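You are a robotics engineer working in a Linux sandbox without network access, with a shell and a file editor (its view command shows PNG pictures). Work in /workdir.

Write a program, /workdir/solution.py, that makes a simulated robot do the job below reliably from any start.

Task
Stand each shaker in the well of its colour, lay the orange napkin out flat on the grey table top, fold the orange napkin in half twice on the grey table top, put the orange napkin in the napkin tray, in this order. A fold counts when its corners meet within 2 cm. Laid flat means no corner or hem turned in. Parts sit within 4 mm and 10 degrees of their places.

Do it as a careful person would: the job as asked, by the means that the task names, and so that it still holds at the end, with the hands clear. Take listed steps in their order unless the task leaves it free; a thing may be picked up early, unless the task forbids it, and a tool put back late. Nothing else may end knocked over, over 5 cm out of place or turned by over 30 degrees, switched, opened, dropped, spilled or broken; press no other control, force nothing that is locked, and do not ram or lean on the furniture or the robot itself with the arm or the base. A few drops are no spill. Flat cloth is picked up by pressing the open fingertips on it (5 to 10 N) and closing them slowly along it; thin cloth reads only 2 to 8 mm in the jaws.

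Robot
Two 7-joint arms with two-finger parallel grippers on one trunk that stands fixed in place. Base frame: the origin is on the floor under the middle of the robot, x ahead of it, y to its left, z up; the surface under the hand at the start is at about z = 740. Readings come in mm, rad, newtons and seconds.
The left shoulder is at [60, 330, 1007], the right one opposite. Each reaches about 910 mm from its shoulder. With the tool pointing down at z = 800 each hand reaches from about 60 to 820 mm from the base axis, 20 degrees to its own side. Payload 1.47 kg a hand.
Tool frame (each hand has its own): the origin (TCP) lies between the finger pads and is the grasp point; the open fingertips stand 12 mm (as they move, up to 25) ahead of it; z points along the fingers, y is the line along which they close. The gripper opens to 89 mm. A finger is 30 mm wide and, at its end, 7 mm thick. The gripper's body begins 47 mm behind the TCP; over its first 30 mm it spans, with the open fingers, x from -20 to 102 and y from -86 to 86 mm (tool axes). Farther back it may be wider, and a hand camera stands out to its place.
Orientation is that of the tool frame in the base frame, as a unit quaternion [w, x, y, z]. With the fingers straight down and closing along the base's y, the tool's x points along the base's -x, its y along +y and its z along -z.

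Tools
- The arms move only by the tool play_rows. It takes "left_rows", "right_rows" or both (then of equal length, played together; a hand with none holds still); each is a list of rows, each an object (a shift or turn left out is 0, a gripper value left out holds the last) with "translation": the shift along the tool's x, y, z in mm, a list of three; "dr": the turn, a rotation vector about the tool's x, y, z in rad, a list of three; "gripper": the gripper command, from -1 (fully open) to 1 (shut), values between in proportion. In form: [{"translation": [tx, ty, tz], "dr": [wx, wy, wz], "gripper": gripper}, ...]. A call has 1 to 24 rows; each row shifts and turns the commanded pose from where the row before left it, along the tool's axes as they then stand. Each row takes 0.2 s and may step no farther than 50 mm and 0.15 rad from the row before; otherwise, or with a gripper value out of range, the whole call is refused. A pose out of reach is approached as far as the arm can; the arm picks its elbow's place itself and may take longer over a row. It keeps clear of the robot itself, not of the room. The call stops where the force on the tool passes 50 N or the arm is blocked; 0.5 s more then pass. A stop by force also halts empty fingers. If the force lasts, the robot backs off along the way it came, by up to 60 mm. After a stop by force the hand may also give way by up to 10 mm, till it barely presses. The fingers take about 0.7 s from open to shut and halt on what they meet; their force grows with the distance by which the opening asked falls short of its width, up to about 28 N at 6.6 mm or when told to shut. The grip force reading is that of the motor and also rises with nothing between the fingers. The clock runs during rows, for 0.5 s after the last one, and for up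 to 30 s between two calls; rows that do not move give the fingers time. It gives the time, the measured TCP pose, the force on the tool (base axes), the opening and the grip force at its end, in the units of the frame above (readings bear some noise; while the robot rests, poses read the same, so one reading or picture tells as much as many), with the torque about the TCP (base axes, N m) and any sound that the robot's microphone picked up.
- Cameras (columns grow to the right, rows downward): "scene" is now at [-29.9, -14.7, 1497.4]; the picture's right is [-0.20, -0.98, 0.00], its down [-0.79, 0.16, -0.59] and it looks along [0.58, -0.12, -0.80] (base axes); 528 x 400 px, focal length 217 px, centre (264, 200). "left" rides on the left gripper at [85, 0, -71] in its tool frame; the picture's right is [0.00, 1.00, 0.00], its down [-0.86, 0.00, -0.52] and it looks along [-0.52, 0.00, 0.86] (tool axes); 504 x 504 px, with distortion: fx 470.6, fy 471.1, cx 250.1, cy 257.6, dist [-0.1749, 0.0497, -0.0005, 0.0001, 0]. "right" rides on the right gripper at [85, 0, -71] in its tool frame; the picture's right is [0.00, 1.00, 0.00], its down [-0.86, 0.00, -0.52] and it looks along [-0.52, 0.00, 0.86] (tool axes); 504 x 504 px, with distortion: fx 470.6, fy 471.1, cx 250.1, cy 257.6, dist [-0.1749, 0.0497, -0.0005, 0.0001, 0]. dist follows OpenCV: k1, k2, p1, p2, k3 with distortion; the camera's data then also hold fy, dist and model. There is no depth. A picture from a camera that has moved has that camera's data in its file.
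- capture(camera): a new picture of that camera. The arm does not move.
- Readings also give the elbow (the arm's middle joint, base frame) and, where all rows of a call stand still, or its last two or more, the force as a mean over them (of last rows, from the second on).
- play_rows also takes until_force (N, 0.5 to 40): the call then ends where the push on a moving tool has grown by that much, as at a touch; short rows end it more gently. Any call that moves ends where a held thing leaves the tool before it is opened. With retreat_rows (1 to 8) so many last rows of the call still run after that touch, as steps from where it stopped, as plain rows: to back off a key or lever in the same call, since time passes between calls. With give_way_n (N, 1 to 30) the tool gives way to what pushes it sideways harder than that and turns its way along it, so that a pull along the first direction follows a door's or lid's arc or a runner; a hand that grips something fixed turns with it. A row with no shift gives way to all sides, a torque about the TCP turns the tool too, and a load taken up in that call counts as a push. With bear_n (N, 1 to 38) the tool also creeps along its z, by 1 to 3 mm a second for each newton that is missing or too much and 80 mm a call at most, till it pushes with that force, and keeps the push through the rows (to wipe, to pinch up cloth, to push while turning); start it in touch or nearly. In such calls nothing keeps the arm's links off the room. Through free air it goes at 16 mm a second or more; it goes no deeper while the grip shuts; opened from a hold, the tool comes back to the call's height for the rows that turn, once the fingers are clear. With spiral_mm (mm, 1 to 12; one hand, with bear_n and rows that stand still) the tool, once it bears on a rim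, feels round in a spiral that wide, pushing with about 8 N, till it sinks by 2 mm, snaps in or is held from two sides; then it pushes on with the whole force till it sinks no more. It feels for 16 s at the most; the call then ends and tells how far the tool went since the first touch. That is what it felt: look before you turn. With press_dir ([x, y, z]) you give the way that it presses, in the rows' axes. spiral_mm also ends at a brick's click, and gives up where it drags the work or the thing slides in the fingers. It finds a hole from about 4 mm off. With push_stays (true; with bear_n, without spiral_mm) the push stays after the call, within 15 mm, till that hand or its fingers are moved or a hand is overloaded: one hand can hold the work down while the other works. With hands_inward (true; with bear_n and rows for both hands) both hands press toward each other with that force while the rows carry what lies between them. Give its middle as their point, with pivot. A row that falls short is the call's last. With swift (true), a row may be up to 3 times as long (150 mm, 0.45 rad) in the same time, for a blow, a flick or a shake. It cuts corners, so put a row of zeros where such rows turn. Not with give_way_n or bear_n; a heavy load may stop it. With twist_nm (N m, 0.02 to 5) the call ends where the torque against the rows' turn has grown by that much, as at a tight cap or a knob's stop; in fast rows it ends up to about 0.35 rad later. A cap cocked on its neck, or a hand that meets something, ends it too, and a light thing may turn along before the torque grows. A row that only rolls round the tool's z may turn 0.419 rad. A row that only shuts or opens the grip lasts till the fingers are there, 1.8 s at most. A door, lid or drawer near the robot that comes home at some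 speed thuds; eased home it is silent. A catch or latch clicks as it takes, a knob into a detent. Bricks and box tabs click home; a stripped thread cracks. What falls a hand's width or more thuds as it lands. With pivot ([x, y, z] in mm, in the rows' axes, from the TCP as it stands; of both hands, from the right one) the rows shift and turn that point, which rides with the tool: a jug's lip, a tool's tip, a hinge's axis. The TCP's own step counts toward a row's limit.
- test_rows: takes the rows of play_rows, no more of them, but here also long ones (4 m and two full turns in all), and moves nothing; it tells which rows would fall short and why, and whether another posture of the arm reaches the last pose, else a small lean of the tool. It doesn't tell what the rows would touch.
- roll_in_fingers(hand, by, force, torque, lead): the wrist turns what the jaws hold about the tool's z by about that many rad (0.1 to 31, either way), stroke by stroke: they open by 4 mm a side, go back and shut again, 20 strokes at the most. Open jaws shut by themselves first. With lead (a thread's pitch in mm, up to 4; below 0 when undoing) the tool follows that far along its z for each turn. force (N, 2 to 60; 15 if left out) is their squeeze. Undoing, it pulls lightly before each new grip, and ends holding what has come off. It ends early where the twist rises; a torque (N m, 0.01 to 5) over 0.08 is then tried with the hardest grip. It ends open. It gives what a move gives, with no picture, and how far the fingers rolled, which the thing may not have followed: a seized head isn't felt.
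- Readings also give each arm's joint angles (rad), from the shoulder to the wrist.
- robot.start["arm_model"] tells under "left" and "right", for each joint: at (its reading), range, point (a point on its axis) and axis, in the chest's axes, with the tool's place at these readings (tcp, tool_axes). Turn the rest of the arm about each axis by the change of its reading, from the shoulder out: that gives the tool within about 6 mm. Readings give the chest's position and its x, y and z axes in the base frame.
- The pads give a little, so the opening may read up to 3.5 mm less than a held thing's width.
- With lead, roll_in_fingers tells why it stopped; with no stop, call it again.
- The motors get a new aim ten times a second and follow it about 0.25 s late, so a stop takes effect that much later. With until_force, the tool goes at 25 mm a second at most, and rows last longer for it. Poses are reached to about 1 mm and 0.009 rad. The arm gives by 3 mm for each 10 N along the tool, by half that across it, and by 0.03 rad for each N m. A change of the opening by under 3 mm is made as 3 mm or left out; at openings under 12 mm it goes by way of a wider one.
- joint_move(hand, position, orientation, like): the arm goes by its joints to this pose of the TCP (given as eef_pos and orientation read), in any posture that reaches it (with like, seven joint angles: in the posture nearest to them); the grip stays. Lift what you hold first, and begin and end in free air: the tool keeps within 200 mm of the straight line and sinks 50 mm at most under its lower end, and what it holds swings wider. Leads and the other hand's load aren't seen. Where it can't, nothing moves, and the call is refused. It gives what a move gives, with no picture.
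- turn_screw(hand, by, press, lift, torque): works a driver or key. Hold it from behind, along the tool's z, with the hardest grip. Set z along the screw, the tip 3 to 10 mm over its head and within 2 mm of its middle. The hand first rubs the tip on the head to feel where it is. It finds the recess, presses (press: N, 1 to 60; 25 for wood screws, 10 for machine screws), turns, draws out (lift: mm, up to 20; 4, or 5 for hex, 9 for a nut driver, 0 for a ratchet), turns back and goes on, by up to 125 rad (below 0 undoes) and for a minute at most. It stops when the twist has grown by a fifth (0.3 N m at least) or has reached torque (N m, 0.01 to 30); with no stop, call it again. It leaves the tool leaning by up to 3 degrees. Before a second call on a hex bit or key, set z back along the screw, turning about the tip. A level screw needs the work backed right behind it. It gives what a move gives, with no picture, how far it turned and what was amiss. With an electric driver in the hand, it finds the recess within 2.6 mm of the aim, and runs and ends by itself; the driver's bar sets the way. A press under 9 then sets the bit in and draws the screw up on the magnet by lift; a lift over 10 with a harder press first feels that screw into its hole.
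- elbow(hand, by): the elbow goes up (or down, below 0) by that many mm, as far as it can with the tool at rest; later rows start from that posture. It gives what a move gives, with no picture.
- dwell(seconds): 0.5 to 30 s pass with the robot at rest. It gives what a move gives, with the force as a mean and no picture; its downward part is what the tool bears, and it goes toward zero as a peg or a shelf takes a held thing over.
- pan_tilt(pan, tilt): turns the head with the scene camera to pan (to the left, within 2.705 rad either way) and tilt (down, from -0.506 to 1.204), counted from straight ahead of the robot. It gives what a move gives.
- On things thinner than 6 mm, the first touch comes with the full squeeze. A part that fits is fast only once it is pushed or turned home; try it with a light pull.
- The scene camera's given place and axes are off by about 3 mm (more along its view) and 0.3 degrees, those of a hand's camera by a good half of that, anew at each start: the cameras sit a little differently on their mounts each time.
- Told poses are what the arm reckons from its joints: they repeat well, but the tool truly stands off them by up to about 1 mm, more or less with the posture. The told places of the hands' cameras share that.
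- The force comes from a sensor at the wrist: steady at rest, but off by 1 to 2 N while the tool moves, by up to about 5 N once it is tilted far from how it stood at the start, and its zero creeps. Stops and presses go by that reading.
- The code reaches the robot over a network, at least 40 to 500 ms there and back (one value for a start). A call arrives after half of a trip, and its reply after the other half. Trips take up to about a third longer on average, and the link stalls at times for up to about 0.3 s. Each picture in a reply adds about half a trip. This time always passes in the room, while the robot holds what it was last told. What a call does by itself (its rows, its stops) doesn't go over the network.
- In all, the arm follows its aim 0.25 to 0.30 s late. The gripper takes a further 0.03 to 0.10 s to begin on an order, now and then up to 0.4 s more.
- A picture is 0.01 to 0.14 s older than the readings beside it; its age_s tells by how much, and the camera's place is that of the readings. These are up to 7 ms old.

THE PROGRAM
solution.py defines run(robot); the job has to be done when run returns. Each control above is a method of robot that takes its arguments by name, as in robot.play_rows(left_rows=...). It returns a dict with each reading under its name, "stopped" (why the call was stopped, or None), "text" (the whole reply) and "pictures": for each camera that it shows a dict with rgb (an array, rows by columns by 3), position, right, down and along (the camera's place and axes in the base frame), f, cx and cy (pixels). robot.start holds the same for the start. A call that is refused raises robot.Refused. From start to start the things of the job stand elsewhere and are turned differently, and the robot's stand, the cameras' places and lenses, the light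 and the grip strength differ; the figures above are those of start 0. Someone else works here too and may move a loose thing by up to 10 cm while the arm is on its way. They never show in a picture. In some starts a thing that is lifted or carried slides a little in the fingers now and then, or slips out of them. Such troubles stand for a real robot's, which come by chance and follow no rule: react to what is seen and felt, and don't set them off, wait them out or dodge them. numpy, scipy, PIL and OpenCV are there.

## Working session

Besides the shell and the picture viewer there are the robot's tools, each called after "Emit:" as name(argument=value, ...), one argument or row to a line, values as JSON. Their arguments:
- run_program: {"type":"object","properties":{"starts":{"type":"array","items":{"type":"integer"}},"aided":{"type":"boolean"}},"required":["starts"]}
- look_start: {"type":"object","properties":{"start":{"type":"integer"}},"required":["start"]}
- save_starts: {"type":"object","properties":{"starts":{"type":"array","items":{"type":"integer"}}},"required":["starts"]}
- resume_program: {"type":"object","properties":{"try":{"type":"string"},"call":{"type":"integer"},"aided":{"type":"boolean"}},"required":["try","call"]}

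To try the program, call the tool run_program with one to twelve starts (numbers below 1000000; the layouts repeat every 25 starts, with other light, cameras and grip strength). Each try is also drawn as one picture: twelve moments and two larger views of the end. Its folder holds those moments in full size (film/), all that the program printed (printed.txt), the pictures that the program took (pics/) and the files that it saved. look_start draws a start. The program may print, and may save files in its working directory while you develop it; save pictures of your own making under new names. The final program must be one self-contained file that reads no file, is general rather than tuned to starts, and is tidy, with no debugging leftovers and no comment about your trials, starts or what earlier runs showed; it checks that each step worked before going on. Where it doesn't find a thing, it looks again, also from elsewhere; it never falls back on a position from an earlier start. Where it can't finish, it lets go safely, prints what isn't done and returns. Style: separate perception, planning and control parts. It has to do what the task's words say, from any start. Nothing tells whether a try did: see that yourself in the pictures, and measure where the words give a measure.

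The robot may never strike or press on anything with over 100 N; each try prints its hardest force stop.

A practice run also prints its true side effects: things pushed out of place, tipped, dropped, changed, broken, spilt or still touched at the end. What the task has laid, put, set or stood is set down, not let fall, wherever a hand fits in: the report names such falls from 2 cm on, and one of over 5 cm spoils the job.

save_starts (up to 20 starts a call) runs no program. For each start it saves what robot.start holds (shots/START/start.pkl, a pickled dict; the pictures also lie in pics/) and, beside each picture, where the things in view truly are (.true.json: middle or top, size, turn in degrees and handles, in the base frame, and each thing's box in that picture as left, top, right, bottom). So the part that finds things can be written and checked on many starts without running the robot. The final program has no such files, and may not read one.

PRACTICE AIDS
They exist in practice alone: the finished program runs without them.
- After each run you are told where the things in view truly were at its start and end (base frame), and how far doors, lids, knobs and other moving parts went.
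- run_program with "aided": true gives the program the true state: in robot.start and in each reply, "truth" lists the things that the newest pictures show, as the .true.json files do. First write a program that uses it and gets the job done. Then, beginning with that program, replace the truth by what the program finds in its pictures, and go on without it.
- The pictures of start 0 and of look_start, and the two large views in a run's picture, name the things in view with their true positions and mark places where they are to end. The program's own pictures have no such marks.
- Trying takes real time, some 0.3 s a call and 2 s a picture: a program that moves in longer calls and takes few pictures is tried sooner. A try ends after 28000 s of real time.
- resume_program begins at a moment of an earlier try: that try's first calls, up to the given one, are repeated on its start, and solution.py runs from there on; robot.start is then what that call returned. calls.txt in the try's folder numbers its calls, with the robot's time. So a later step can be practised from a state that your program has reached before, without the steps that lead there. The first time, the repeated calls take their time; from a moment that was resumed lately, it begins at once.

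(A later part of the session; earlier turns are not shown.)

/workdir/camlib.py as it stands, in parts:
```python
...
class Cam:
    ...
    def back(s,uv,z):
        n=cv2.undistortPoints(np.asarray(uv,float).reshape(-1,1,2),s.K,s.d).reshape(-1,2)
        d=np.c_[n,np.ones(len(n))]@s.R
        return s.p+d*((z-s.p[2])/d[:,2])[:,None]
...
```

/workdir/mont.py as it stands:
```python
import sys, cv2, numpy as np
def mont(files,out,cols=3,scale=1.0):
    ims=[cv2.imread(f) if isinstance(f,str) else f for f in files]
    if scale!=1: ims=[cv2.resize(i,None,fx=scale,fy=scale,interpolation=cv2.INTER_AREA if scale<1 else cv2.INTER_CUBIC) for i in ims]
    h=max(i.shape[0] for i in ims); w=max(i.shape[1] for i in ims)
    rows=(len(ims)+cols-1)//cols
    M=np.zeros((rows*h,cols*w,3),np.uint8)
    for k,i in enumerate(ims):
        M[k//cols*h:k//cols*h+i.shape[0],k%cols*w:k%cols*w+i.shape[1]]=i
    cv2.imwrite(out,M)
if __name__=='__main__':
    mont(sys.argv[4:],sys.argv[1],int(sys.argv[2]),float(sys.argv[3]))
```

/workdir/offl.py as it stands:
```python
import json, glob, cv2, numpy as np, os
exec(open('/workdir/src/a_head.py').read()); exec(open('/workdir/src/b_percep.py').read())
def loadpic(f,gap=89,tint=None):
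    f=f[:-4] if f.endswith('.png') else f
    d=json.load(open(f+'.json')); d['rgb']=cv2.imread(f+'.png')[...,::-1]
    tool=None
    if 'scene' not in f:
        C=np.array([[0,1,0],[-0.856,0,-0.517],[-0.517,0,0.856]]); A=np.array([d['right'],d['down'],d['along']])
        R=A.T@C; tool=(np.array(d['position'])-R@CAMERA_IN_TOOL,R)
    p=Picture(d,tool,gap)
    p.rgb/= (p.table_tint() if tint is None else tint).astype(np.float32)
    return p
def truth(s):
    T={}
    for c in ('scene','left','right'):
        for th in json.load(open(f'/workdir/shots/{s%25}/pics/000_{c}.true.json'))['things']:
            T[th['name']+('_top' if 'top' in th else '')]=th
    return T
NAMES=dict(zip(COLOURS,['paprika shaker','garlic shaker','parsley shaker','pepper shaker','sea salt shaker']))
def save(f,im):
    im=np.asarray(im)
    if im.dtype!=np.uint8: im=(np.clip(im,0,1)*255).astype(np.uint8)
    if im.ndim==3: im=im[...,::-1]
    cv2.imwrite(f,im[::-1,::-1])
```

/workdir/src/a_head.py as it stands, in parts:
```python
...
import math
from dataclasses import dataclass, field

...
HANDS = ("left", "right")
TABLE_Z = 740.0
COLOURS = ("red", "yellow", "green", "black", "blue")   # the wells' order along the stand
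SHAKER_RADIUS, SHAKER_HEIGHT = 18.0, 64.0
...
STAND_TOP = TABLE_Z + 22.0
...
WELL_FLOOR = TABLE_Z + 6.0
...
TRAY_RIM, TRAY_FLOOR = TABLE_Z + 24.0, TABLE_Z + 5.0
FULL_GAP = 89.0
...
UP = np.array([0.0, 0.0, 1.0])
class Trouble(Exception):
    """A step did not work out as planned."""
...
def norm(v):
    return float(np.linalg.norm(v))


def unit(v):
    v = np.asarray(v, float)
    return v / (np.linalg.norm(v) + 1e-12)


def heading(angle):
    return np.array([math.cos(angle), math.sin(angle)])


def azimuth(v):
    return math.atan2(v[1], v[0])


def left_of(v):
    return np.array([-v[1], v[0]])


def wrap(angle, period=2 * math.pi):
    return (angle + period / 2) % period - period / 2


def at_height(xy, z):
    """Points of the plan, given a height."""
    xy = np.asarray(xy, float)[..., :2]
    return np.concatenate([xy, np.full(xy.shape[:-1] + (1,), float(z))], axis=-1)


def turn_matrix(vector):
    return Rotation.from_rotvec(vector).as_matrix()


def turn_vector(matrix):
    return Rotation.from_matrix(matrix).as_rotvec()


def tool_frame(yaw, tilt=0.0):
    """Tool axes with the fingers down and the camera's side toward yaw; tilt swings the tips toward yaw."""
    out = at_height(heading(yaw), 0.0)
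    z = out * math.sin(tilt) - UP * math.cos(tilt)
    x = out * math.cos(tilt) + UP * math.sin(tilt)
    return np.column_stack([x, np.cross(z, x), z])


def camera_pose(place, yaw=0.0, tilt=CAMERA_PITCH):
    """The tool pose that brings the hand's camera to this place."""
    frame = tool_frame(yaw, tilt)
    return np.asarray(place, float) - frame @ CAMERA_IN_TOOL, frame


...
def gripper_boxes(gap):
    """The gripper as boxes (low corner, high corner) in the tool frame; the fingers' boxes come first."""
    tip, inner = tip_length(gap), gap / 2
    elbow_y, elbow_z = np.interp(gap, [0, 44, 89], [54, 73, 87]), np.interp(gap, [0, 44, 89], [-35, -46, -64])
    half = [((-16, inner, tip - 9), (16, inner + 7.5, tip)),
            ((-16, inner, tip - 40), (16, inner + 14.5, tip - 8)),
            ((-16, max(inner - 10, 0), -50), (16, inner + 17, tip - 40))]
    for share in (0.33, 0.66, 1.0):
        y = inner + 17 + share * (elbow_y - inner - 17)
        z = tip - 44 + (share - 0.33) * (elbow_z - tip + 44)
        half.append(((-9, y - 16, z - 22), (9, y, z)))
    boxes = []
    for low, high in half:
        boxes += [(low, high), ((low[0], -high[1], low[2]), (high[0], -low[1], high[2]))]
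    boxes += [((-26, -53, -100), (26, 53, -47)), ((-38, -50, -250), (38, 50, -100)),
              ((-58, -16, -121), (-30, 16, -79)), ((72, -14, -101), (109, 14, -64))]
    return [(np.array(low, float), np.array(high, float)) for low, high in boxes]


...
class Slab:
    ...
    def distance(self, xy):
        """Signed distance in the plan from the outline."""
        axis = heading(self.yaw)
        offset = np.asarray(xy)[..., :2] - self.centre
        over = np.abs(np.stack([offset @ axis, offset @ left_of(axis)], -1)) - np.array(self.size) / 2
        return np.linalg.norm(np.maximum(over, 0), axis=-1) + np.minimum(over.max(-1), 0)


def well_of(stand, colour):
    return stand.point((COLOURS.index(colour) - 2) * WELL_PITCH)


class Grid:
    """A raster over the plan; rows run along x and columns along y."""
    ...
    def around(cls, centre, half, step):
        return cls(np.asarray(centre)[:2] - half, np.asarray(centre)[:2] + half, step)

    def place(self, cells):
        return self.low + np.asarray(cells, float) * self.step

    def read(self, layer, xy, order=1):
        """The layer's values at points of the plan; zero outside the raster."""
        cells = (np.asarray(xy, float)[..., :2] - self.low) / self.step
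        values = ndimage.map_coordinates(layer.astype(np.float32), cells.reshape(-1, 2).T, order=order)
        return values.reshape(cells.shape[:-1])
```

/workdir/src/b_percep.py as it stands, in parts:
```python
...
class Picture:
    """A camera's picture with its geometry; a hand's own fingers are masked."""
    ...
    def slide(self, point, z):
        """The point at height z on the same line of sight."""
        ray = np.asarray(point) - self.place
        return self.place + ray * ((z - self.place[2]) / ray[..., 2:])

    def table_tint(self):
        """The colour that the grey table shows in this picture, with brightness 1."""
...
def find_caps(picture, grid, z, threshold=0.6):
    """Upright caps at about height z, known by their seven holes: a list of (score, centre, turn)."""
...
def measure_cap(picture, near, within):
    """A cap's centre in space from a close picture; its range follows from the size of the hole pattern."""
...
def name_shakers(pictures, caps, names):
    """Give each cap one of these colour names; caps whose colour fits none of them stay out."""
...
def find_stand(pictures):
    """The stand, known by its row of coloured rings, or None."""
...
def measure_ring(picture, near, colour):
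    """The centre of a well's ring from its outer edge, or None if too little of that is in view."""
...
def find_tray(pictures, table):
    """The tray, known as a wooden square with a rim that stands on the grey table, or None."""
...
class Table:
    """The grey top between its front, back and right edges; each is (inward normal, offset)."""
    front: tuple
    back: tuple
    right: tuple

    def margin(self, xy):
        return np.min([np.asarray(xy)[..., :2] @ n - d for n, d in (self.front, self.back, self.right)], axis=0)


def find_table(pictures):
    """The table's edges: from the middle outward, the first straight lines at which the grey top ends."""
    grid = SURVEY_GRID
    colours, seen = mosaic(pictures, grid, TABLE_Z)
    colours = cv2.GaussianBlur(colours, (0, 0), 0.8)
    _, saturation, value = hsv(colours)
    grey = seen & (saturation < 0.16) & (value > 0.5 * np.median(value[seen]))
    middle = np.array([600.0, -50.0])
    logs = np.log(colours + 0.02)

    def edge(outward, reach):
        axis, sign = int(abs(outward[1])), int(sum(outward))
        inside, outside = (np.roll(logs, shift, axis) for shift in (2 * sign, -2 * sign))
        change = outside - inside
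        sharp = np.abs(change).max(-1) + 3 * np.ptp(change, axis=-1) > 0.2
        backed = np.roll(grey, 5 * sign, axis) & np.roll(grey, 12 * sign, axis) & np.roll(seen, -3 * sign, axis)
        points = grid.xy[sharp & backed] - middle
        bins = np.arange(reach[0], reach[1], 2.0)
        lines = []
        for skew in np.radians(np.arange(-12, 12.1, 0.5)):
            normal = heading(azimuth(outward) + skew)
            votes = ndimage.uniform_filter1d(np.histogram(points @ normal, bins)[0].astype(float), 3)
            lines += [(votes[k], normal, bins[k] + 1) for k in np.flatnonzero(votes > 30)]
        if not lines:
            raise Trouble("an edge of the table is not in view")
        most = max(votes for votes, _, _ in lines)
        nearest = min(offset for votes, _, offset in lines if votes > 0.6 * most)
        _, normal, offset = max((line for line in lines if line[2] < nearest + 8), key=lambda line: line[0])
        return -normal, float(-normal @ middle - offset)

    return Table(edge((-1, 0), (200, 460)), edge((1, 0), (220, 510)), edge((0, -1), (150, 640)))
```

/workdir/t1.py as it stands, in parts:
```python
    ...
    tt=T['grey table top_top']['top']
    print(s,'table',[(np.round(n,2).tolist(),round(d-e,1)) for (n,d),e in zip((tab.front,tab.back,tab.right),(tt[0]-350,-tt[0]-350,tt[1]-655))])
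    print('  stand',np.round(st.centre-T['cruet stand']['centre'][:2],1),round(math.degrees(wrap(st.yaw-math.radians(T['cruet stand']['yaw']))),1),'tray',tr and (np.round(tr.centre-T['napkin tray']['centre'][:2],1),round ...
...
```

```bash
cd /workdir; python3 - <<'E'
s=open('src/b_percep.py').read()
s=s.replace('''    def edge(outward, reach):
''','''    def edge(outward, reach, choose):
''').replace('''        nearest = min(offset for votes, _, offset in lines if votes > 0.6 * most)
        _, normal, offset = max((line for line in lines if line[2] < nearest + 8), key=lambda line: line[0])
''','''        chosen = choose(offset for votes, _, offset in lines if votes > 0.6 * most)
        _, normal, offset = max((line for line in lines if abs(line[2] - chosen) < 10), key=lambda line: line[0])
''').replace('''    return Table(edge((-1, 0), (200, 460)), edge((1, 0), (220, 510)), edge((0, -1), (150, 640)))
''','''    return Table(edge((-1, 0), (200, 460), min), edge((1, 0), (220, 510), min), edge((0, -1), (150, 640), max))
''').replace('''"""The table's edges: from the middle outward, the first straight lines at which the grey top ends."""''','''"""The table's edges: the long straight lines at which the grey top ends."""''')
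open('src/b_percep.py','w').write(s)
E
python3 t1.py | grep -E 'table|stand'
cat > src/d_plan.py <<'E'
# ======================================================================================================
# Planning
# ======================================================================================================

SHOULDERS = {"left": np.array([60.0, 330.0, 1007.0]), "right": np.array([60.0, -330.0, 1007.0])}
ARM_LENGTH, WRIST_OFFSET, WRIST_TO_TCP = 648.8, 76.0, 247.0
GRASP_DEPTH = 7.0                       # the TCP lies this far under a shaker's cap
PICK_GAP, RELEASE_GAP = 60.0, 44.0
LOOK_RISE = 70.0                        # a shaker is looked at from this far above the grasp
LOOK_BACK = 52.0                        # a well is looked at from this far before it
CARRY_LEVELS = (TRAY_RIM + 9.0, WELL_FLOOR + SHAKER_HEIGHT + 11.0)   # heights of a carried shaker's foot
TILTS = np.radians([20, 30, 38, 45, 52])


@dataclass
class World:
    """What is known of the things on the table."""
    table: Table = None
    stand: Slab = None
    tray: Slab = None
    heap: Slab = None                                   # the napkin's bounds while it lies crumpled
    standing: dict = field(default_factory=dict)        # colour -> centre of the cap
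    lying: dict = field(default_factory=dict)           # colour -> Slab that points from foot to cap

    def is_home(self, colour):
        cap = self.standing.get(colour)
        return cap is not None and norm(cap[:2] - well_of(self.stand, colour)) < 9.0

    def clearance(self, points, skip=()):
        """The least distance from these points to the wall and to anything that stands on the table."""
        xy, z = points[..., :2], points[..., 2]
        slabs = {"stand": self.stand, "tray": self.tray, "heap": self.heap, **self.lying}
        columns = [(slab.distance(xy), slab.top) for name, slab in slabs.items() if slab and name not in skip]
        columns += [(np.linalg.norm(xy - cap[:2], axis=-1) - SHAKER_RADIUS, cap[2])
                    for name, cap in self.standing.items() if name not in skip]
        gaps = [np.hypot(np.maximum(side, 0), np.maximum(z - top, 0)) + np.minimum(np.maximum(side, z - top), 0)
                for side, top in columns]
        return float(np.min(gaps + [xy @ self.table.back[0] - self.table.back[1]]))


@lru_cache(maxsize=None)
def gripper_points(gap):
    """Points on the gripper's surface in the tool frame."""
    clouds = []
    for low, high in gripper_boxes(gap):
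        step = 6.0 if high[2] > -48 and high[1] - low[1] < 40 else 14.0
        cloud = np.stack(np.meshgrid(*[np.linspace(a, b, int((b - a) / step) + 2) for a, b in zip(low, high)]), -1)
        cloud = cloud.reshape(-1, 3)
        clouds.append(cloud[(np.isclose(cloud, low) | np.isclose(cloud, high)).any(1) & (cloud[:, 2] > -170)])
    return np.vstack(clouds)


def gripper_clearance(world, position, frame, gap, skip=()):
    return world.clearance(position + gripper_points(gap) @ frame.T, skip)


def reach_margin(hand, position, frame):
    """How much farther the arm could stretch at this pose."""
    to_shoulder = SHOULDERS[hand] - (position - WRIST_TO_TCP * frame[:, 2])
    along = to_shoulder @ frame[:, 2]
    return ARM_LENGTH - math.hypot(along, norm(to_shoulder - along * frame[:, 2]) - WRIST_OFFSET)


def outward_yaw(hand, xy):
    return azimuth(np.asarray(xy)[:2] - SHOULDERS[hand][:2])


def pose_cost(world, hand, position, frame, gap, skip, rise):
    """How awkward a pose is that is approached from above; infinite if it is out of reach or too tight."""
    margin = min(reach_margin(hand, position + lift * UP, frame) for lift in (0.0, rise))
    if margin < 8.0:
        return math.inf
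    room = gripper_clearance(world, position, frame, gap, skip)
    if room < 1.0:
        return math.inf
    swing = wrap(azimuth(frame[:, 0]) - outward_yaw(hand, position))
    return 0.5 * swing ** 2 + 3.0 * max(0.0, 1 - room / 10.0) ** 2 + 3.0 * max(0.0, 1 - margin / 40.0) ** 2


def best_yaw(world, hand, cap, tilt, gap, skip):
    """The cheapest way to have the fingers round a shaker with its cap here: (cost, yaw)."""
    outward = outward_yaw(hand, cap)
    return min((pose_cost(world, hand, cap - GRASP_DEPTH * UP, tool_frame(yaw, tilt), gap, skip, LOOK_RISE), yaw)
               for yaw in outward + np.radians(np.arange(-70, 71, 10)))


@dataclass
class Transfer:
    """How one hand takes a standing shaker and sets it down."""
    cost: float
    hand: str
    tilt: float
    pick_yaw: float
    place_yaw: float


def plan_transfer(world, colour, target_cap):
    """The best transfer of a standing shaker to where its cap shall be, or None."""
    best = None
    for hand in HANDS:
        for tilt in TILTS:
            pick_cost, pick_yaw = best_yaw(world, hand, world.standing[colour], tilt, PICK_GAP, (colour,))
            place_cost, place_yaw = best_yaw(world, hand, target_cap, tilt, RELEASE_GAP, (colour,))
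            crossing = max(0.0, -np.sign(SHOULDERS[hand][1]) * (world.standing[colour][1] + target_cap[1]) / 2)
            cost = pick_cost + place_cost + 1.5 * tilt ** 2 + crossing / 100.0
            if cost < (best.cost if best else math.inf):
                best = Transfer(cost, hand, float(tilt), pick_yaw, place_yaw)
    return best


def seated_cap(stand, colour):
    return at_height(well_of(stand, colour), WELL_FLOOR + SHAKER_HEIGHT)


def well_in_reach(stand, colour, margin=20.0):
    cap = seated_cap(stand, colour)
    return any(reach_margin(hand, cap - GRASP_DEPTH * UP, tool_frame(outward_yaw(hand, cap), TILTS[-1])) > margin
               for hand in HANDS)


def plan_carry(world, colour, start, end, yaws, tilt):
    """The lowest free way for a held shaker's foot to a point before the end: a list of (foot, yaw)."""
    before = end[:2] - LOOK_BACK * heading(yaws[1])
    side = left_of(unit(before - start[:2]))
    rim = np.array([SHAKER_RADIUS * heading(a) for a in np.linspace(0, 2 * math.pi, 12, endpoint=False)])
    ways = [[(at_height(xy, level), yaw) for xy, yaw in
             ((start, yaws[0]), ((start[:2] + before) / 2 + bend * side, sum(yaws) / 2), (before, yaws[1]), (end, yaws[1]))]
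            for level in CARRY_LEVELS for bend in (0, 40, -40, 80, -80)]

    def is_free(way):
        for (foot_a, yaw_a), (foot_b, yaw_b) in zip(way, way[1:]):
            for share in np.linspace(0, 1, int(norm(foot_b - foot_a) / 10) + 2):
                foot, frame = foot_a + share * (foot_b - foot_a), tool_frame(yaw_a + share * (yaw_b - yaw_a), tilt)
                tcp = foot + (SHAKER_HEIGHT - GRASP_DEPTH) * UP
                if (world.clearance(foot + at_height(rim, 0.0), (colour,)) < 8.0
                        or gripper_clearance(world, tcp, frame, 2 * SHAKER_RADIUS, (colour,)) < 8.0):
                    return False
        return True

    return next((way for way in ways if is_free(way)), ways[5])[:-1]


E
cat > src/f_control.py <<'E'
# ======================================================================================================
# Control
# ======================================================================================================

EASY_POSTURE = [0.0, 0.0, 0.0, 1.8, 0.0, 1.3, 0.0]      # elbow up, wrist in the middle of its range
REST = {"left": camera_pose((400, 400, 1230)), "right": camera_pose((400, -400, 1230))}
TRAVEL_Z = TABLE_Z + 130.0                              # above this the fingers pass over everything


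@dataclass
class Step:
    """A waypoint of one hand; what is None stays as it is. It takes at least so many rows."""
    position: np.ndarray = None
    frame: np.ndarray = None
    gap: float = None
    rows: int = 1


class Arms:
    """The robot's hands and cameras, moved in terms of base-frame poses."""

    def __init__(self, robot):
        self.robot = robot
        self.readings = dict(robot.start)
        self.tints = {}

    def _take(self, reply):
        self.readings.update(reply)
        return reply

    def pose(self, hand):
        w, x, y, z = self.readings[hand + "_orientation"]
        return np.array(self.readings[hand + "_eef_pos"], float), Rotation.from_quat([x, y, z, w]).as_matrix()

    def position(self, hand):
        return self.pose(hand)[0]

    def gap(self, hand):
        return self.readings[hand + "_finger_gap"]

    def force(self, hand):
        return np.array(self.readings[hand + "_contact_force"], float)

    def look(self, camera):
        """A new picture, with the camera's colour cast taken out."""
        data = self._take(self.robot.capture(camera=camera))["pictures"][camera]
        picture = Picture(data, self.pose(camera), self.gap(camera)) if camera in HANDS else Picture(data)
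        if camera not in self.tints:
            self.tints[camera] = picture.table_tint().astype(np.float32)
        picture.rgb /= self.tints[camera]
        return picture

    def _rows(self, ways, pace):
        """Rows for each hand's list of steps; the hands reach their n-th steps together."""
        poses = {hand: self.pose(hand) for hand in ways}
        rows = {hand: [] for hand in ways}
        for steps in zip_longest(*ways.values(), fillvalue=Step()):
            legs, count = {}, 1
            for hand, step in zip(ways, steps):
                position, frame = poses[hand]
                shift = np.zeros(3) if step.position is None else step.position - position
                turn = np.zeros(3) if step.frame is None else turn_vector(frame.T @ step.frame)
                legs[hand] = (frame, shift, turn, step.gap)
                poses[hand] = (position + shift, frame @ turn_matrix(turn))
                count = max(count, step.rows, math.ceil(norm(shift) / pace), math.ceil(norm(turn) / 0.14))
            for hand, (frame, shift, turn, gap) in legs.items():
                for k in range(count):
                    row = {"translation": ((frame @ turn_matrix(turn * k / count)).T @ shift / count).tolist(),
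                           "dr": (turn / count).tolist()}
                    if gap is not None:
                        row["gripper"] = float(np.clip(1 - 2 * gap / FULL_GAP, -1, 1))
                    rows[hand].append(row)
        return rows

    def move(self, ways, pace=48.0, **options):
        """Play {hand: [Step, ...]} at up to pace mm a row. Returns why it was stopped, or None."""
        rows = self._rows(ways, pace)
        for first in range(0, len(next(iter(rows.values()))), 24):
            batch = {hand + "_rows": rows[hand][first:first + 24] for hand in rows}
            stopped = self._take(self.robot.play_rows(**batch, **options))["stopped"]
            if stopped:
                return stopped
        return None

    def is_at(self, hand, position, frame, within=5.0):
        now, axes = self.pose(hand)
        return norm(now - position) < within and norm(turn_vector(axes.T @ frame)) < 0.06

    def swing(self, hand, position, frame):
        """Go by the joints into an easy posture; for free air only."""
        x, y, z, w = Rotation.from_matrix(frame).as_quat()
        try:
            self._take(self.robot.joint_move(hand=hand, position=[float(v) for v in position],
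                                             orientation=[float(v) for v in (w, x, y, z)], like=EASY_POSTURE))
        except self.robot.Refused as refusal:
            raise Trouble(f"the {hand} arm cannot get there: {refusal}") from refusal

    def travel(self, goals, gap=None):
        """Take empty hands to {hand: (position, frame)}, passing over the things on the table."""
        ways = {}
        for hand, (position, frame) in goals.items():
            now = self.position(hand)
            ways[hand] = [Step(at_height(now, max(now[2], TRAVEL_Z))),
                          Step(at_height(position, max(position[2], TRAVEL_Z)), frame, gap), Step(position)]
        self.move(ways)
        for hand, (position, frame) in goals.items():
            if not self.is_at(hand, position, frame):
                now = self.position(hand)
                self.move({hand: [Step(at_height(now, max(now[2], TRAVEL_Z + 60)))]})
                self.swing(hand, at_height(position, max(position[2], TRAVEL_Z + 60)), frame)
                self.move({hand: [Step(position, frame, gap)]})
                if not self.is_at(hand, position, frame):
                    raise Trouble(f"the {hand} hand fell short of {np.round(position)}")

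    def rest(self, *hands):
        away = {hand: REST[hand] for hand in hands or HANDS if not self.is_at(hand, *REST[hand])}
        if away:
            self.travel(away, FULL_GAP)

    def settle(self, hand, position, frame):
        """Come to rest at a pose, as exactly as the arm allows."""
        for _ in range(3):
            self.move({hand: [Step(position, frame), Step(rows=2)]}, pace=25.0)
            if norm(self.position(hand) - position) < 0.35:
                break

    def feel_down(self, hand, z, force):
        """Go down to this height, or till the hand meets something. Returns whether it did."""
        return bool(self.move({hand: [Step(at_height(self.position(hand), z))]}, pace=4.0, until_force=force))

    def set_gap(self, gap, *hands):
        self.move({hand: [Step(gap=gap)] for hand in hands})

    def down_in_tool(self, hand):
        return (self.pose(hand)[1].T @ -UP).tolist()


E
cat > src/g_shakers.py <<'E'
# ======================================================================================================
# The job's steps
# ======================================================================================================

SURVEYS = (
    ({"left": (450, 130, 1270), "right": (450, -260, 1270)}, {"left": (740, 130, 1270), "right": (740, -230, 1270)}),
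    ({"left": (540, 300, 1290), "right": (540, -60, 1290)}, {"left": (700, 0, 1290), "right": (660, -400, 1290)}),
)


def survey(arms, world, attempt=0):
    """Look over the whole table and renew what is known; later attempts add other viewpoints."""
    arms.rest()
    slanted, above = [arms.look("scene")], []
    for stations in SURVEYS[:attempt + 1]:
        for station in stations:
            arms.travel({hand: camera_pose(place) for hand, place in station.items()}, FULL_GAP)
            above += [arms.look(hand) for hand in station]
    world.table = world.table or find_table(above)
    world.stand = find_stand(above)
    world.tray = find_tray(above, world.table) or world.tray
    if world.stand is None:
        raise Trouble("the stand is not in view")
    world.standing = name_shakers(above + slanted, standing_caps(above, world), COLOURS)
    return above


def standing_caps(pictures, world):
    """The caps of all upright shakers in these pictures, each from the view most nearly above it."""
    found = []
    for picture in pictures:
        for _, xy, _ in find_caps(picture, Grid.around(picture.place, 290, 0.8), TABLE_Z + SHAKER_HEIGHT, 0.65):
            cap = at_height(xy, TABLE_Z + SHAKER_HEIGHT)
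            if world.stand.distance(cap) < 0:
                cap = picture.slide(cap, WELL_FLOOR + SHAKER_HEIGHT)
            if world.table.margin(cap) > 0:
                found.append((norm(cap[:2] - picture.place[:2]), cap))
    caps = []
    for _, cap in sorted(found, key=lambda entry: entry[0]):
        if all(norm(cap[:2] - other[:2]) > 25 for other in caps):
            caps.append(cap)
    return caps


def grasp_shaker(arms, world, colour, hand, frame):
    """Take a standing shaker. Returns its cap's place in the tool frame and the camera's error in height."""
    cap = world.standing[colour]
    arms.rest(*(other for other in HANDS if other != hand))
    arms.travel({hand: (cap + (LOOK_RISE - GRASP_DEPTH) * UP, frame)}, PICK_GAP)
    caps = find_caps(arms.look(hand), Grid.around(cap, 24, 0.5), cap[2])
    if not caps:
        raise Trouble(f"the {colour} shaker is not where it stood")
    grasp = at_height(caps[0][1], cap[2] - GRASP_DEPTH)
    print('DBG look', colour, hand, np.round(grasp[:2] - cap[:2], 1), caps[0][0])
    arms.move({hand: [Step(grasp + 42 * UP, frame)]})
    if arms.feel_down(hand, grasp[2], 4.0):
        raise Trouble(f"the fingers met something on their way round the {colour} shaker")
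    arms.move({hand: [Step(gap=2 * SHAKER_RADIUS + 4), Step(gap=0.0), Step()]})
    seen = measure_cap(arms.look(hand), at_height(arms.position(hand), cap[2]), 10)
    print('DBG grasp', arms.gap(hand), seen if seen is None else np.round(seen - at_height(arms.position(hand), cap[2]), 2))
    if seen is None or abs(arms.gap(hand) - 2 * SHAKER_RADIUS) > 5:
        raise Trouble(f"the {colour} shaker is not in the fingers")
    position, frame = arms.pose(hand)
    return frame.T @ (seen - position), seen[2] - cap[2]


def seat_shaker(arms, world, colour, hand, height_error):
    """From the place before its well, look at the well and at the held shaker and put the one in the other."""
    picture = arms.look(hand)
    picture.place[2] -= height_error
    position, frame = arms.pose(hand)
    cap = measure_cap(picture, position + GRASP_DEPTH * UP, 12)
    if cap is None or arms.gap(hand) < 2 * SHAKER_RADIUS - 5:
        raise Trouble(f"the {colour} shaker has left the fingers")
    well = measure_ring(picture, well_of(world.stand, colour), colour)
    if well is None:
        raise Trouble(f"the {colour} well is not where it was")
    foot_to_tcp = position - cap + SHAKER_HEIGHT * UP
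    print('DBG well', np.round(well - well_of(world.stand, colour), 1), np.round(foot_to_tcp, 2))
    arms.move({hand: [Step(at_height(well + foot_to_tcp[:2], position[2]))]}, pace=25.0)
    arms.settle(hand, at_height(well, STAND_TOP + 5) + foot_to_tcp, frame)
    floor = WELL_FLOOR + foot_to_tcp[2]
    arms.feel_down(hand, floor - 6, 4.0)
    print('DBG seat', np.round(arms.position(hand) - at_height(well, WELL_FLOOR) - foot_to_tcp, 2), arms.force(hand))
    if arms.position(hand)[2] > floor + 4:
        arms.move({hand: [Step(rows=4)]}, bear_n=8.0, spiral_mm=4.0, press_dir=arms.down_in_tool(hand))
        print('DBG spiral', np.round(arms.position(hand) - at_height(well, WELL_FLOOR) - foot_to_tcp, 2), arms.force(hand), arms.readings['text'][:300])
    if arms.position(hand)[2] > floor + 4:
        raise Trouble(f"the {colour} shaker does not enter its well")
    arms.set_gap(RELEASE_GAP, hand)
    arms.move({hand: [Step(arms.position(hand) + 40 * UP)]}, pace=14.0)
    world.standing[colour] = at_height(well, WELL_FLOOR + SHAKER_HEIGHT)


def bring_home(arms, world, colour, plan):
    hand = plan.hand
    start = world.standing[colour]
    held, height_error = grasp_shaker(arms, world, colour, hand, tool_frame(plan.pick_yaw, plan.tilt))
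    way = plan_carry(world, colour, arms.position(hand), well_of(world.stand, colour), (plan.pick_yaw, plan.place_yaw), plan.tilt)
    print('DBG way', [np.round(f).tolist() for f, _ in way])
    stopped = arms.move({hand: [Step(foot + (SHAKER_HEIGHT - GRASP_DEPTH) * UP, tool_frame(yaw, plan.tilt)) for foot, yaw in way] + [Step()]}, pace=30.0)
    print('DBG carry', stopped)
    seat_shaker(arms, world, colour, hand, height_error)


def stand_shakers(arms, world):
    survey(arms, world)
    print(world.standing)
    while True:
        todo = [c for c in world.standing if not world.is_home(c) and well_in_reach(world.stand, c)]
        todo.sort(key=lambda c: -min(norm(well_of(world.stand, c) - s[:2]) for s in SHOULDERS.values()))
        if not todo:
            break
        for colour in todo:
            plan = plan_transfer(world, colour, seated_cap(world.stand, colour))
            print(colour, plan, arms.readings['t'])
            if plan:
                bring_home(arms, world, colour, plan)
                break
        else:
            break


E
sed -i 's/^from dataclasses import dataclass, field/from dataclasses import dataclass, field\nfrom functools import lru_cache\nfrom itertools import zip_longest/' src/a_head.py
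cat > exp/e4.py <<'E'
def run(robot):
    arms, world = Arms(robot), World()
    for hand in HANDS:
        arms.swing(hand, *REST[hand])
    try:
        stand_shakers(arms, world)
    except Trouble as t:
        print('TROUBLE', t)
        arms.look('scene')
        return
    arms.rest()
    print('done')
E
cat > build.sh <<'E'
#!/bin/bash
cd /workdir; cat src/[a-y]_*.py "$@" > solution.py; python3 -m py_compile solution.py; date
E
chmod +x build.sh; ./build.sh exp/e4.py
```

```text
1 table [([1.0, -0.0], -9.0), ([-1.0, -0.0], -9.0), ([-0.02, 1.0], -21.5)]
  stand [1. 2.] 0.0 tray (array([-0.2,  3.8]), 0.6)
2 table [([1.0, -0.0], -9.0), ([-1.0, -0.01], -8.5), ([-0.0, 1.0], -15.0)]
  stand [1. 4.] -0.5 tray (array([1., 5.]), 0.0)
3 table [([1.0, -0.0], -9.0), ([-1.0, -0.0], -7.0), ([-0.01, 1.0], -24.2)]
  stand [-1. -1.] 0.0 tray (array([-0.3,  0.3]), -0.0)
5 table [([1.0, -0.0], -9.0), ([-1.0, -0.0], -7.0), ([-0.0, 1.0], -17.0)]
  stand [-1.6  0.5] 0.0 tray (array([-1.,  2.]), 0.0)
9 table [([1.0, 0.01], -9.5), ([-1.0, 0.01], -9.4), ([-0.01, 1.0], -20.2)]
  stand [0.7 1.1] 0.0 tray (array([-0.6,  3. ]), -0.5)
12 table [([1.0, 0.01], -7.5), ([-1.0, -0.01], -8.5), ([0.06, 1.0], 239.7)]
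  stand [ 2. -1.] -0.5 tray None
18 table [([1.0, -0.01], -8.6), ([-1.0, 0.01], -7.4), ([-0.0, 1.0], -17.0)]
  stand [ 4. -3.] 0.0 tray (array([-2.,  1.]), 0.0)
23 table [([1.0, 0.01], -9.5), ([-1.0, -0.0], -5.0), ([-0.0, 1.0], -15.0)]
  stand [-2.8 -1.7] 0.5 tray (array([0.4, 2.1]), 0.3)
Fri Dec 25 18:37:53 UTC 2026
```

Emit:
run_program(
  starts=[0,2,4,9],
)

```text
start 0: the program ran to its end; ended at 28 s after 17 calls; force stops 0; side effects: cruet sea salt is still touched; picture: runs/008_start0/film.png
truly, at the start (base frame, mm): cruet stand middle [794.0, -65.0, 751.0], turned -49.0 degrees; paprika shaker middle [384.0, -34.0, 772.0], turned -34.0 degrees; garlic shaker middle [606.0, -70.0, 772.0], turned 76.0 degrees; parsley shaker middle [505.0, -33.0, 772.0], turned -74.0 degrees; pepper shaker middle [609.0, -213.0, 772.0], turned 83.0 degrees; sea salt shaker middle [479.0, -123.0, 772.0], turned 113.0 degrees; orange napkin middle [325.0, -372.0, 754.0], its own corners [[277.0, -294.0, 741.0], [265.0, -444.0, 743.0], [395.0, -493.0, 741.0], [396.0, -248.0, 741.0]], 44% lying open; grey table top top [580.0, 175.0, 740.0], turned 90.0 degrees; napkin tray top [590.0, -370.0, 745.0], turned -90.0 degrees; teal t-shirt middle [491.0, 310.0, 742.0], its own corners (two of the hem, then the upper outer ends) [[259.0, 144.0, 742.0], [259.0, 477.0, 742.0], [606.0, 563.0, 743.0], [606.0, 58.0, 743.0]], the middle of its top edge [694.0, 310.0, 742.0], 100% lying open; napkin tray middle [590.0, -370.0, 752.0], turned -90.0 degrees
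truly, at the end (base frame, mm): cruet stand middle [794.0, -65.0, 751.0], turned -49.0 degrees; paprika shaker middle [384.0, -34.0, 772.0], turned -34.0 degrees; garlic shaker middle [606.0, -70.0, 772.0], turned 76.0 degrees; parsley shaker middle [505.0, -33.0, 772.0], turned -74.0 degrees; pepper shaker middle [609.0, -213.0, 772.0], turned 83.0 degrees; sea salt shaker middle [479.0, -123.0, 772.0], turned 113.0 degrees; orange napkin middle [325.0, -372.0, 754.0], its own corners [[277.0, -294.0, 741.0], [265.0, -444.0, 743.0], [395.0, -493.0, 741.0], [396.0, -248.0, 741.0]], 44% lying open; grey table top top [580.0, 175.0, 740.0], turned 90.0 degrees; napkin tray middle [590.0, -370.0, 752.0], turned -90.0 degrees; teal t-shirt middle [491.0, 310.0, 742.0], its own corners (two of the hem, then the upper outer ends) [[259.0, 144.0, 742.0], [259.0, 477.0, 742.0], [606.0, 563.0, 743.0], [606.0, 58.0, 743.0]], the middle of its top edge [694.0, 310.0, 742.0], 100% lying open
{'black': array([ 608.6946905 , -212.00257237,  804.        ]), 'blue': array([ 477.36674993, -122.49763606,  804.        ]), 'green': array([506.14021494, -35.11671598, 804.        ]), 'red': array([385.01333202, -35.01145103, 804.        ]), 'yellow': array([605.68839231, -70.37010877, 804.        ])}
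blue Transfer(cost=np.float64(0.9194623411561607), hand='right', tilt=0.6632251157578453, pick_yaw=np.float64(0.46138131009435573), place_yaw=np.float64(0.21756298344070496)) 12.2
DBG look blue right [0.5 0.3] 0.7308478355407715
DBG grasp 35.6 None
TROUBLE the blue shaker is not in the fingers

start 2: the program ran to its end; ended at 31 s after 17 calls; force stops 0; side effects: cruet paprika is still touched; picture: runs/008_start2/film.png
truly, at the start (base frame, mm): cruet stand middle [673.0, -102.0, 751.0], turned -91.0 degrees; paprika shaker middle [475.0, 7.0, 772.0], turned -10.0 degrees; garlic shaker middle [466.0, -67.0, 772.0], turned 72.0 degrees; parsley shaker middle [473.0, -139.0, 772.0], turned -88.0 degrees; pepper shaker middle [772.0, -175.0, 772.0], turned 21.0 degrees; sea salt shaker middle [578.0, -206.0, 772.0], turned -91.0 degrees; orange napkin middle [344.0, -351.0, 756.0], its own corners [[287.0, -282.0, 742.0], [277.0, -430.0, 743.0], [402.0, -436.0, 741.0], [391.0, -257.0, 741.0]], 36% lying open; grey table top top [580.0, 175.0, 740.0], turned 90.0 degrees; napkin tray top [590.0, -370.0, 745.0], turned -90.0 degrees; napkin tray middle [590.0, -370.0, 752.0], turned -90.0 degrees; teal t-shirt middle [491.0, 310.0, 742.0], its own corners (two of the hem, then the upper outer ends) [[259.0, 144.0, 742.0], [259.0, 477.0, 742.0], [606.0, 563.0, 743.0], [606.0, 58.0, 743.0]], the middle of its top edge [694.0, 310.0, 742.0], 100% lying open
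truly, at the end (base frame, mm): cruet stand middle [673.0, -102.0, 751.0], turned -91.0 degrees; paprika shaker middle [475.0, 7.0, 772.0], turned -10.0 degrees; garlic shaker middle [466.0, -67.0, 772.0], turned 72.0 degrees; parsley shaker middle [473.0, -139.0, 772.0], turned -88.0 degrees; pepper shaker middle [772.0, -175.0, 772.0], turned 21.0 degrees; sea salt shaker middle [578.0, -206.0, 772.0], turned -91.0 degrees; orange napkin middle [344.0, -351.0, 756.0], its own corners [[287.0, -282.0, 742.0], [277.0, -430.0, 743.0], [402.0, -436.0, 741.0], [391.0, -257.0, 741.0]], 36% lying open; napkin tray top [590.0, -370.0, 745.0], turned -90.0 degrees; teal t-shirt middle [491.0, 310.0, 742.0], its own corners (two of the hem, then the upper outer ends) [[259.0, 144.0, 742.0], [259.0, 477.0, 742.0], [606.0, 563.0, 743.0], [606.0, 58.0, 743.0]], the middle of its top edge [694.0, 310.0, 742.0], 100% lying open; napkin tray middle [590.0, -370.0, 752.0], turned -90.0 degrees
{'black': array([ 773.72817122, -171.30073494,  804.        ]), 'red': array([475.61677334,   8.54019189, 804.        ]), 'green': array([ 474.06818247, -134.57852435,  804.        ]), 'blue': array([ 580.46010072, -202.06955397,  804.        ]), 'yellow': array([467.3165711 , -65.15984175, 804.        ])}
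red Transfer(cost=np.float64(0.19800132286136063), hand='left', tilt=0.3490658503988659, pick_yaw=np.float64(-0.8328754225002664), place_yaw=np.float64(-0.47341884539975476)) 14.3
DBG look red left [-0.4 -1.1] 0.8133096694946289
DBG grasp 35.6 None
TROUBLE the red shaker is not in the fingers

start 4: the program ran to its end; ended at 30 s after 17 calls; force stops 0; side effects: cruet paprika is still touched; picture: runs/008_start4/film.png
truly, at the start (base frame, mm): cruet stand middle [767.0, -34.0, 751.0], turned -141.0 degrees; paprika shaker middle [447.0, -149.0, 772.0], turned 135.0 degrees; garlic shaker middle [537.0, 18.0, 772.0], turned 117.0 degrees; parsley shaker middle [599.0, 4.0, 772.0], turned -92.0 degrees; pepper shaker middle [730.0, -185.0, 772.0], turned -109.0 degrees; sea salt shaker middle [504.0, -79.0, 772.0], turned 24.0 degrees; orange napkin middle [334.0, -374.0, 755.0], its own corners [[297.0, -309.0, 741.0], [283.0, -445.0, 742.0], [393.0, -457.0, 741.0], [381.0, -258.0, 741.0]], 37% lying open; grey table top top [580.0, 175.0, 740.0], turned 90.0 degrees; napkin tray top [590.0, -370.0, 745.0], turned -90.0 degrees; napkin tray middle [590.0, -370.0, 752.0], turned -90.0 degrees
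truly, at the end (base frame, mm): cruet stand middle [767.0, -34.0, 751.0], turned -141.0 degrees; paprika shaker middle [448.0, -149.0, 772.0], turned 135.0 degrees; pepper shaker middle [730.0, -185.0, 772.0], turned -109.0 degrees; sea salt shaker middle [504.0, -79.0, 772.0], turned 24.0 degrees; orange napkin middle [334.0, -374.0, 755.0], its own corners [[297.0, -309.0, 741.0], [283.0, -445.0, 742.0], [393.0, -457.0, 741.0], [381.0, -258.0, 741.0]], 37% lying open; grey table top top [580.0, 175.0, 740.0], turned 90.0 degrees; napkin tray top [590.0, -370.0, 745.0], turned -90.0 degrees; napkin tray middle [590.0, -370.0, 752.0], turned -90.0 degrees
{'black': array([ 732.15713843, -186.56210753,  804.        ]), 'red': array([ 449.1154946 , -150.21255851,  804.        ]), 'yellow': array([540.9660203,  19.2249648, 804.       ]), 'green': array([604.71888849,   5.26047884, 804.        ]), 'blue': array([505.44031554, -80.86498549, 804.        ])}
red Transfer(cost=np.float64(1.9856292340444655), hand='left', tilt=0.9075712110370514, pick_yaw=np.float64(-0.7152743829573743), place_yaw=np.float64(-0.3518139036715557)) 13.3
DBG look red left [ 1.5 -0.6] 0.7897234559059143
DBG grasp 35.6 None
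TROUBLE the red shaker is not in the fingers

start 9: the program ran to its end; ended at 33 s after 17 calls; force stops 0; side effects: cruet sea salt is still touched; picture: runs/008_start9/film.png
truly, at the start (base frame, mm): cruet stand middle [649.0, -193.0, 751.0], turned -6.0 degrees; paprika shaker middle [706.0, -105.0, 772.0], turned -100.0 degrees; garlic shaker middle [508.0, -56.0, 772.0], turned 15.0 degrees; parsley shaker middle [557.0, 16.0, 772.0], turned -12.0 degrees; pepper shaker middle [802.0, -61.0, 772.0], turned 115.0 degrees; sea salt shaker middle [625.0, 29.0, 772.0], turned 90.0 degrees; orange napkin middle [382.0, -374.0, 754.0], its own corners [[335.0, -281.0, 741.0], [318.0, -434.0, 744.0], [413.0, -469.0, 741.0], [411.0, -260.0, 741.0]], 37% lying open; grey table top top [580.0, 175.0, 740.0], turned 90.0 degrees; napkin tray top [630.0, -361.0, 745.0], turned -88.0 degrees; napkin tray middle [630.0, -361.0, 752.0], turned -88.0 degrees; teal t-shirt middle [491.0, 310.0, 742.0], its own corners (two of the hem, then the upper outer ends) [[259.0, 144.0, 742.0], [259.0, 477.0, 742.0], [606.0, 563.0, 743.0], [606.0, 58.0, 743.0]], the middle of its top edge [694.0, 310.0, 742.0], 100% lying open; thumb nut middle [535.0, -715.0, 748.0], turned 90.0 degrees; thumb nut middle [595.0, -715.0, 748.0], turned 90.0 degrees
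truly, at the end (base frame, mm): cruet stand middle [649.0, -193.0, 751.0], turned -6.0 degrees; paprika shaker middle [706.0, -105.0, 772.0], turned -100.0 degrees; garlic shaker middle [508.0, -56.0, 772.0], turned 15.0 degrees; parsley shaker middle [557.0, 16.0, 772.0], turned -12.0 degrees; pepper shaker middle [802.0, -61.0, 772.0], turned 115.0 degrees; sea salt shaker middle [624.0, 30.0, 772.0], turned 90.0 degrees; orange napkin middle [382.0, -374.0, 754.0], its own corners [[335.0, -281.0, 741.0], [318.0, -434.0, 744.0], [413.0, -469.0, 741.0], [411.0, -260.0, 741.0]], 37% lying open; grey table top top [580.0, 175.0, 740.0], turned 90.0 degrees; napkin tray top [630.0, -361.0, 745.0], turned -88.0 degrees; teal t-shirt middle [491.0, 310.0, 742.0], its own corners (two of the hem, then the upper outer ends) [[259.0, 144.0, 742.0], [259.0, 477.0, 742.0], [606.0, 563.0, 743.0], [606.0, 58.0, 743.0]], the middle of its top edge [694.0, 310.0, 742.0], 100% lying open; napkin tray middle [630.0, -361.0, 752.0], turned -88.0 degrees
{'red': array([ 706.7313082 , -103.91453531,  804.        ]), 'blue': array([624.19337962,  32.05429473, 804.        ]), 'green': array([556.40069721,  18.62305745, 804.        ]), 'black': array([802.37253237, -60.21928861, 804.        ]), 'yellow': array([507.72912061, -54.21213175, 804.        ])}
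blue Transfer(cost=np.float64(0.18277045187202515), hand='right', tilt=0.3490658503988659, pick_yaw=np.float64(0.5705325922589616), place_yaw=np.float64(0.1784312401664274)) 15.1
DBG look blue right [ 1.4 -1.5] 0.8014764785766602
DBG grasp 35.3 None
TROUBLE the blue shaker is not in the fingers
```

```bash
cd /workdir; python3 - <<'E'
from offl import *
from mont import mont
out=[]
for s in (0,2,4,9):
    fs=[f for f in sorted(glob.glob(f'runs/008_start{s}/pics/*.png')) if 'scene' not in f]
    for f,g in zip(fs[-2:],(60,35.6)):
        p=loadpic(f,g,np.ones(3)); im=cv2.imread(f); im[(p.clear==0)]=im[(p.clear==0)]//2+np.array([0,0,60],np.uint8); out.append(im)
mont(out,'r.png',4,0.7)
E
```

```text
(no output)
```

View /workdir/r.png

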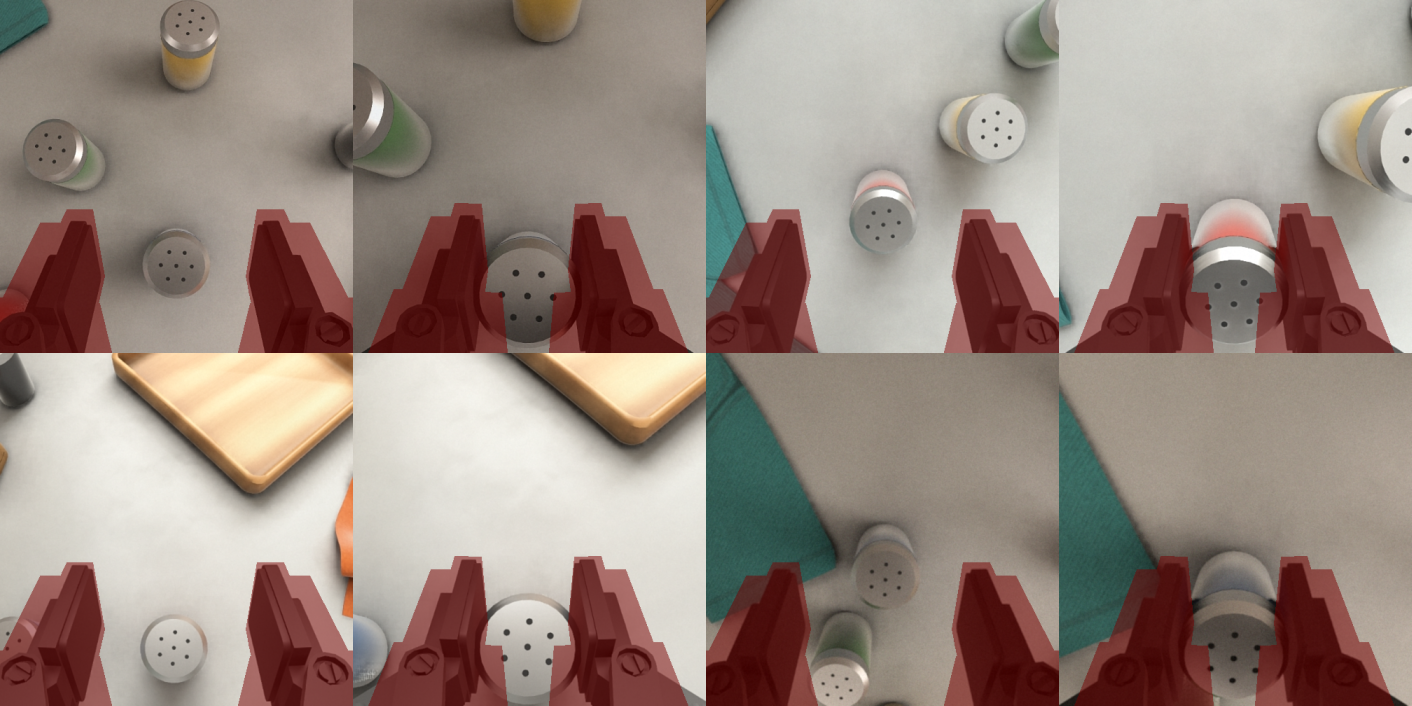

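```bash
cd /workdir; python3 - <<'E'
s=open('src/a_head.py').read()
s=s.replace('''            ((-16, max(inner - 10, 0), -50), (16, inner + 17, tip - 40))]
''','''            ((-16, inner + 1, -50), (16, inner + 17, tip - 40)),
            ((-16, max(inner - 10, 0), -50), (16, inner + 1, tip - 50))]
''')
open('src/a_head.py','w').write(s)
s=open('src/b_percep.py').read()
s=s.replace('''between its front, back and right edges''','''between its front and back edges''').replace('''    right: tuple
''','').replace('(self.front, self.back, self.right)','(self.front, self.back)')
s=s.replace('def edge(outward, reach, choose):','def edge(sign, reach):').replace('''        axis, sign = int(abs(outward[1])), int(sum(outward))
''','').replace('np.roll(logs, shift, axis)','np.roll(logs, shift, 0)').replace(' * sign, axis)',' * sign, 0)').replace('heading(azimuth(outward) + skew)','sign * heading(skew)').replace('chosen = choose(','nearest = min(').replace('abs(line[2] - chosen) < 10','line[2] < nearest + 10')
s=s.replace('Table(edge((-1, 0), (200, 460), min), edge((1, 0), (220, 510), min), edge((0, -1), (150, 640), max))','Table(edge(-1, (200, 460)), edge(1, (220, 510)))')
s=s.replace('the long straight lines at which','from the middle outward, the first long straight lines at which')
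open('src/b_percep.py','w').write(s)
E
cat > exp/dbg.py <<'E'
def print(*a):
    with open('log.txt', 'a') as f:
        f.write(' '.join(str(x) for x in a) + '\n')
def dsave(name, im):
    im = np.asarray(im)
    if im.dtype != np.uint8:
        im = (np.clip(im, 0, 1) * 255).astype(np.uint8)
    if im.ndim == 3:
        im = im[..., ::-1]
    cv2.imwrite(name, im[::-1, ::-1])
np.set_printoptions(suppress=True, precision=1, linewidth=200, legacy='1.25')
E
sed -i 's/(tab.front,tab.back,tab.right)/(tab.front,tab.back)/' t1.py; python3 t1.py | grep -E 'table|stand' | cut -c1-100 | head -8;  ./build.sh exp/dbg.py exp/e4.py
```

```text
1 table [([1.0, 0.0], -9.0), ([-1.0, -0.0], -9.0)]
  stand [1. 2.] 0.0 tray (array([-0.2,  3.8]), 0.6)
2 table [([1.0, 0.0], -9.0), ([-1.0, -0.01], -8.5)]
  stand [1. 4.] -0.5 tray (array([1., 5.]), 0.0)
3 table [([1.0, 0.0], -11.0), ([-1.0, -0.0], -7.0)]
  stand [-1. -1.] 0.0 tray (array([-0.3,  0.3]), -0.0)
5 table [([1.0, 0.0], -9.0), ([-1.0, -0.0], -7.0)]
  stand [-1.6  0.5] 0.0 tray (array([-1.,  2.]), 0.0)
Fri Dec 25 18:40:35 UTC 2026
```

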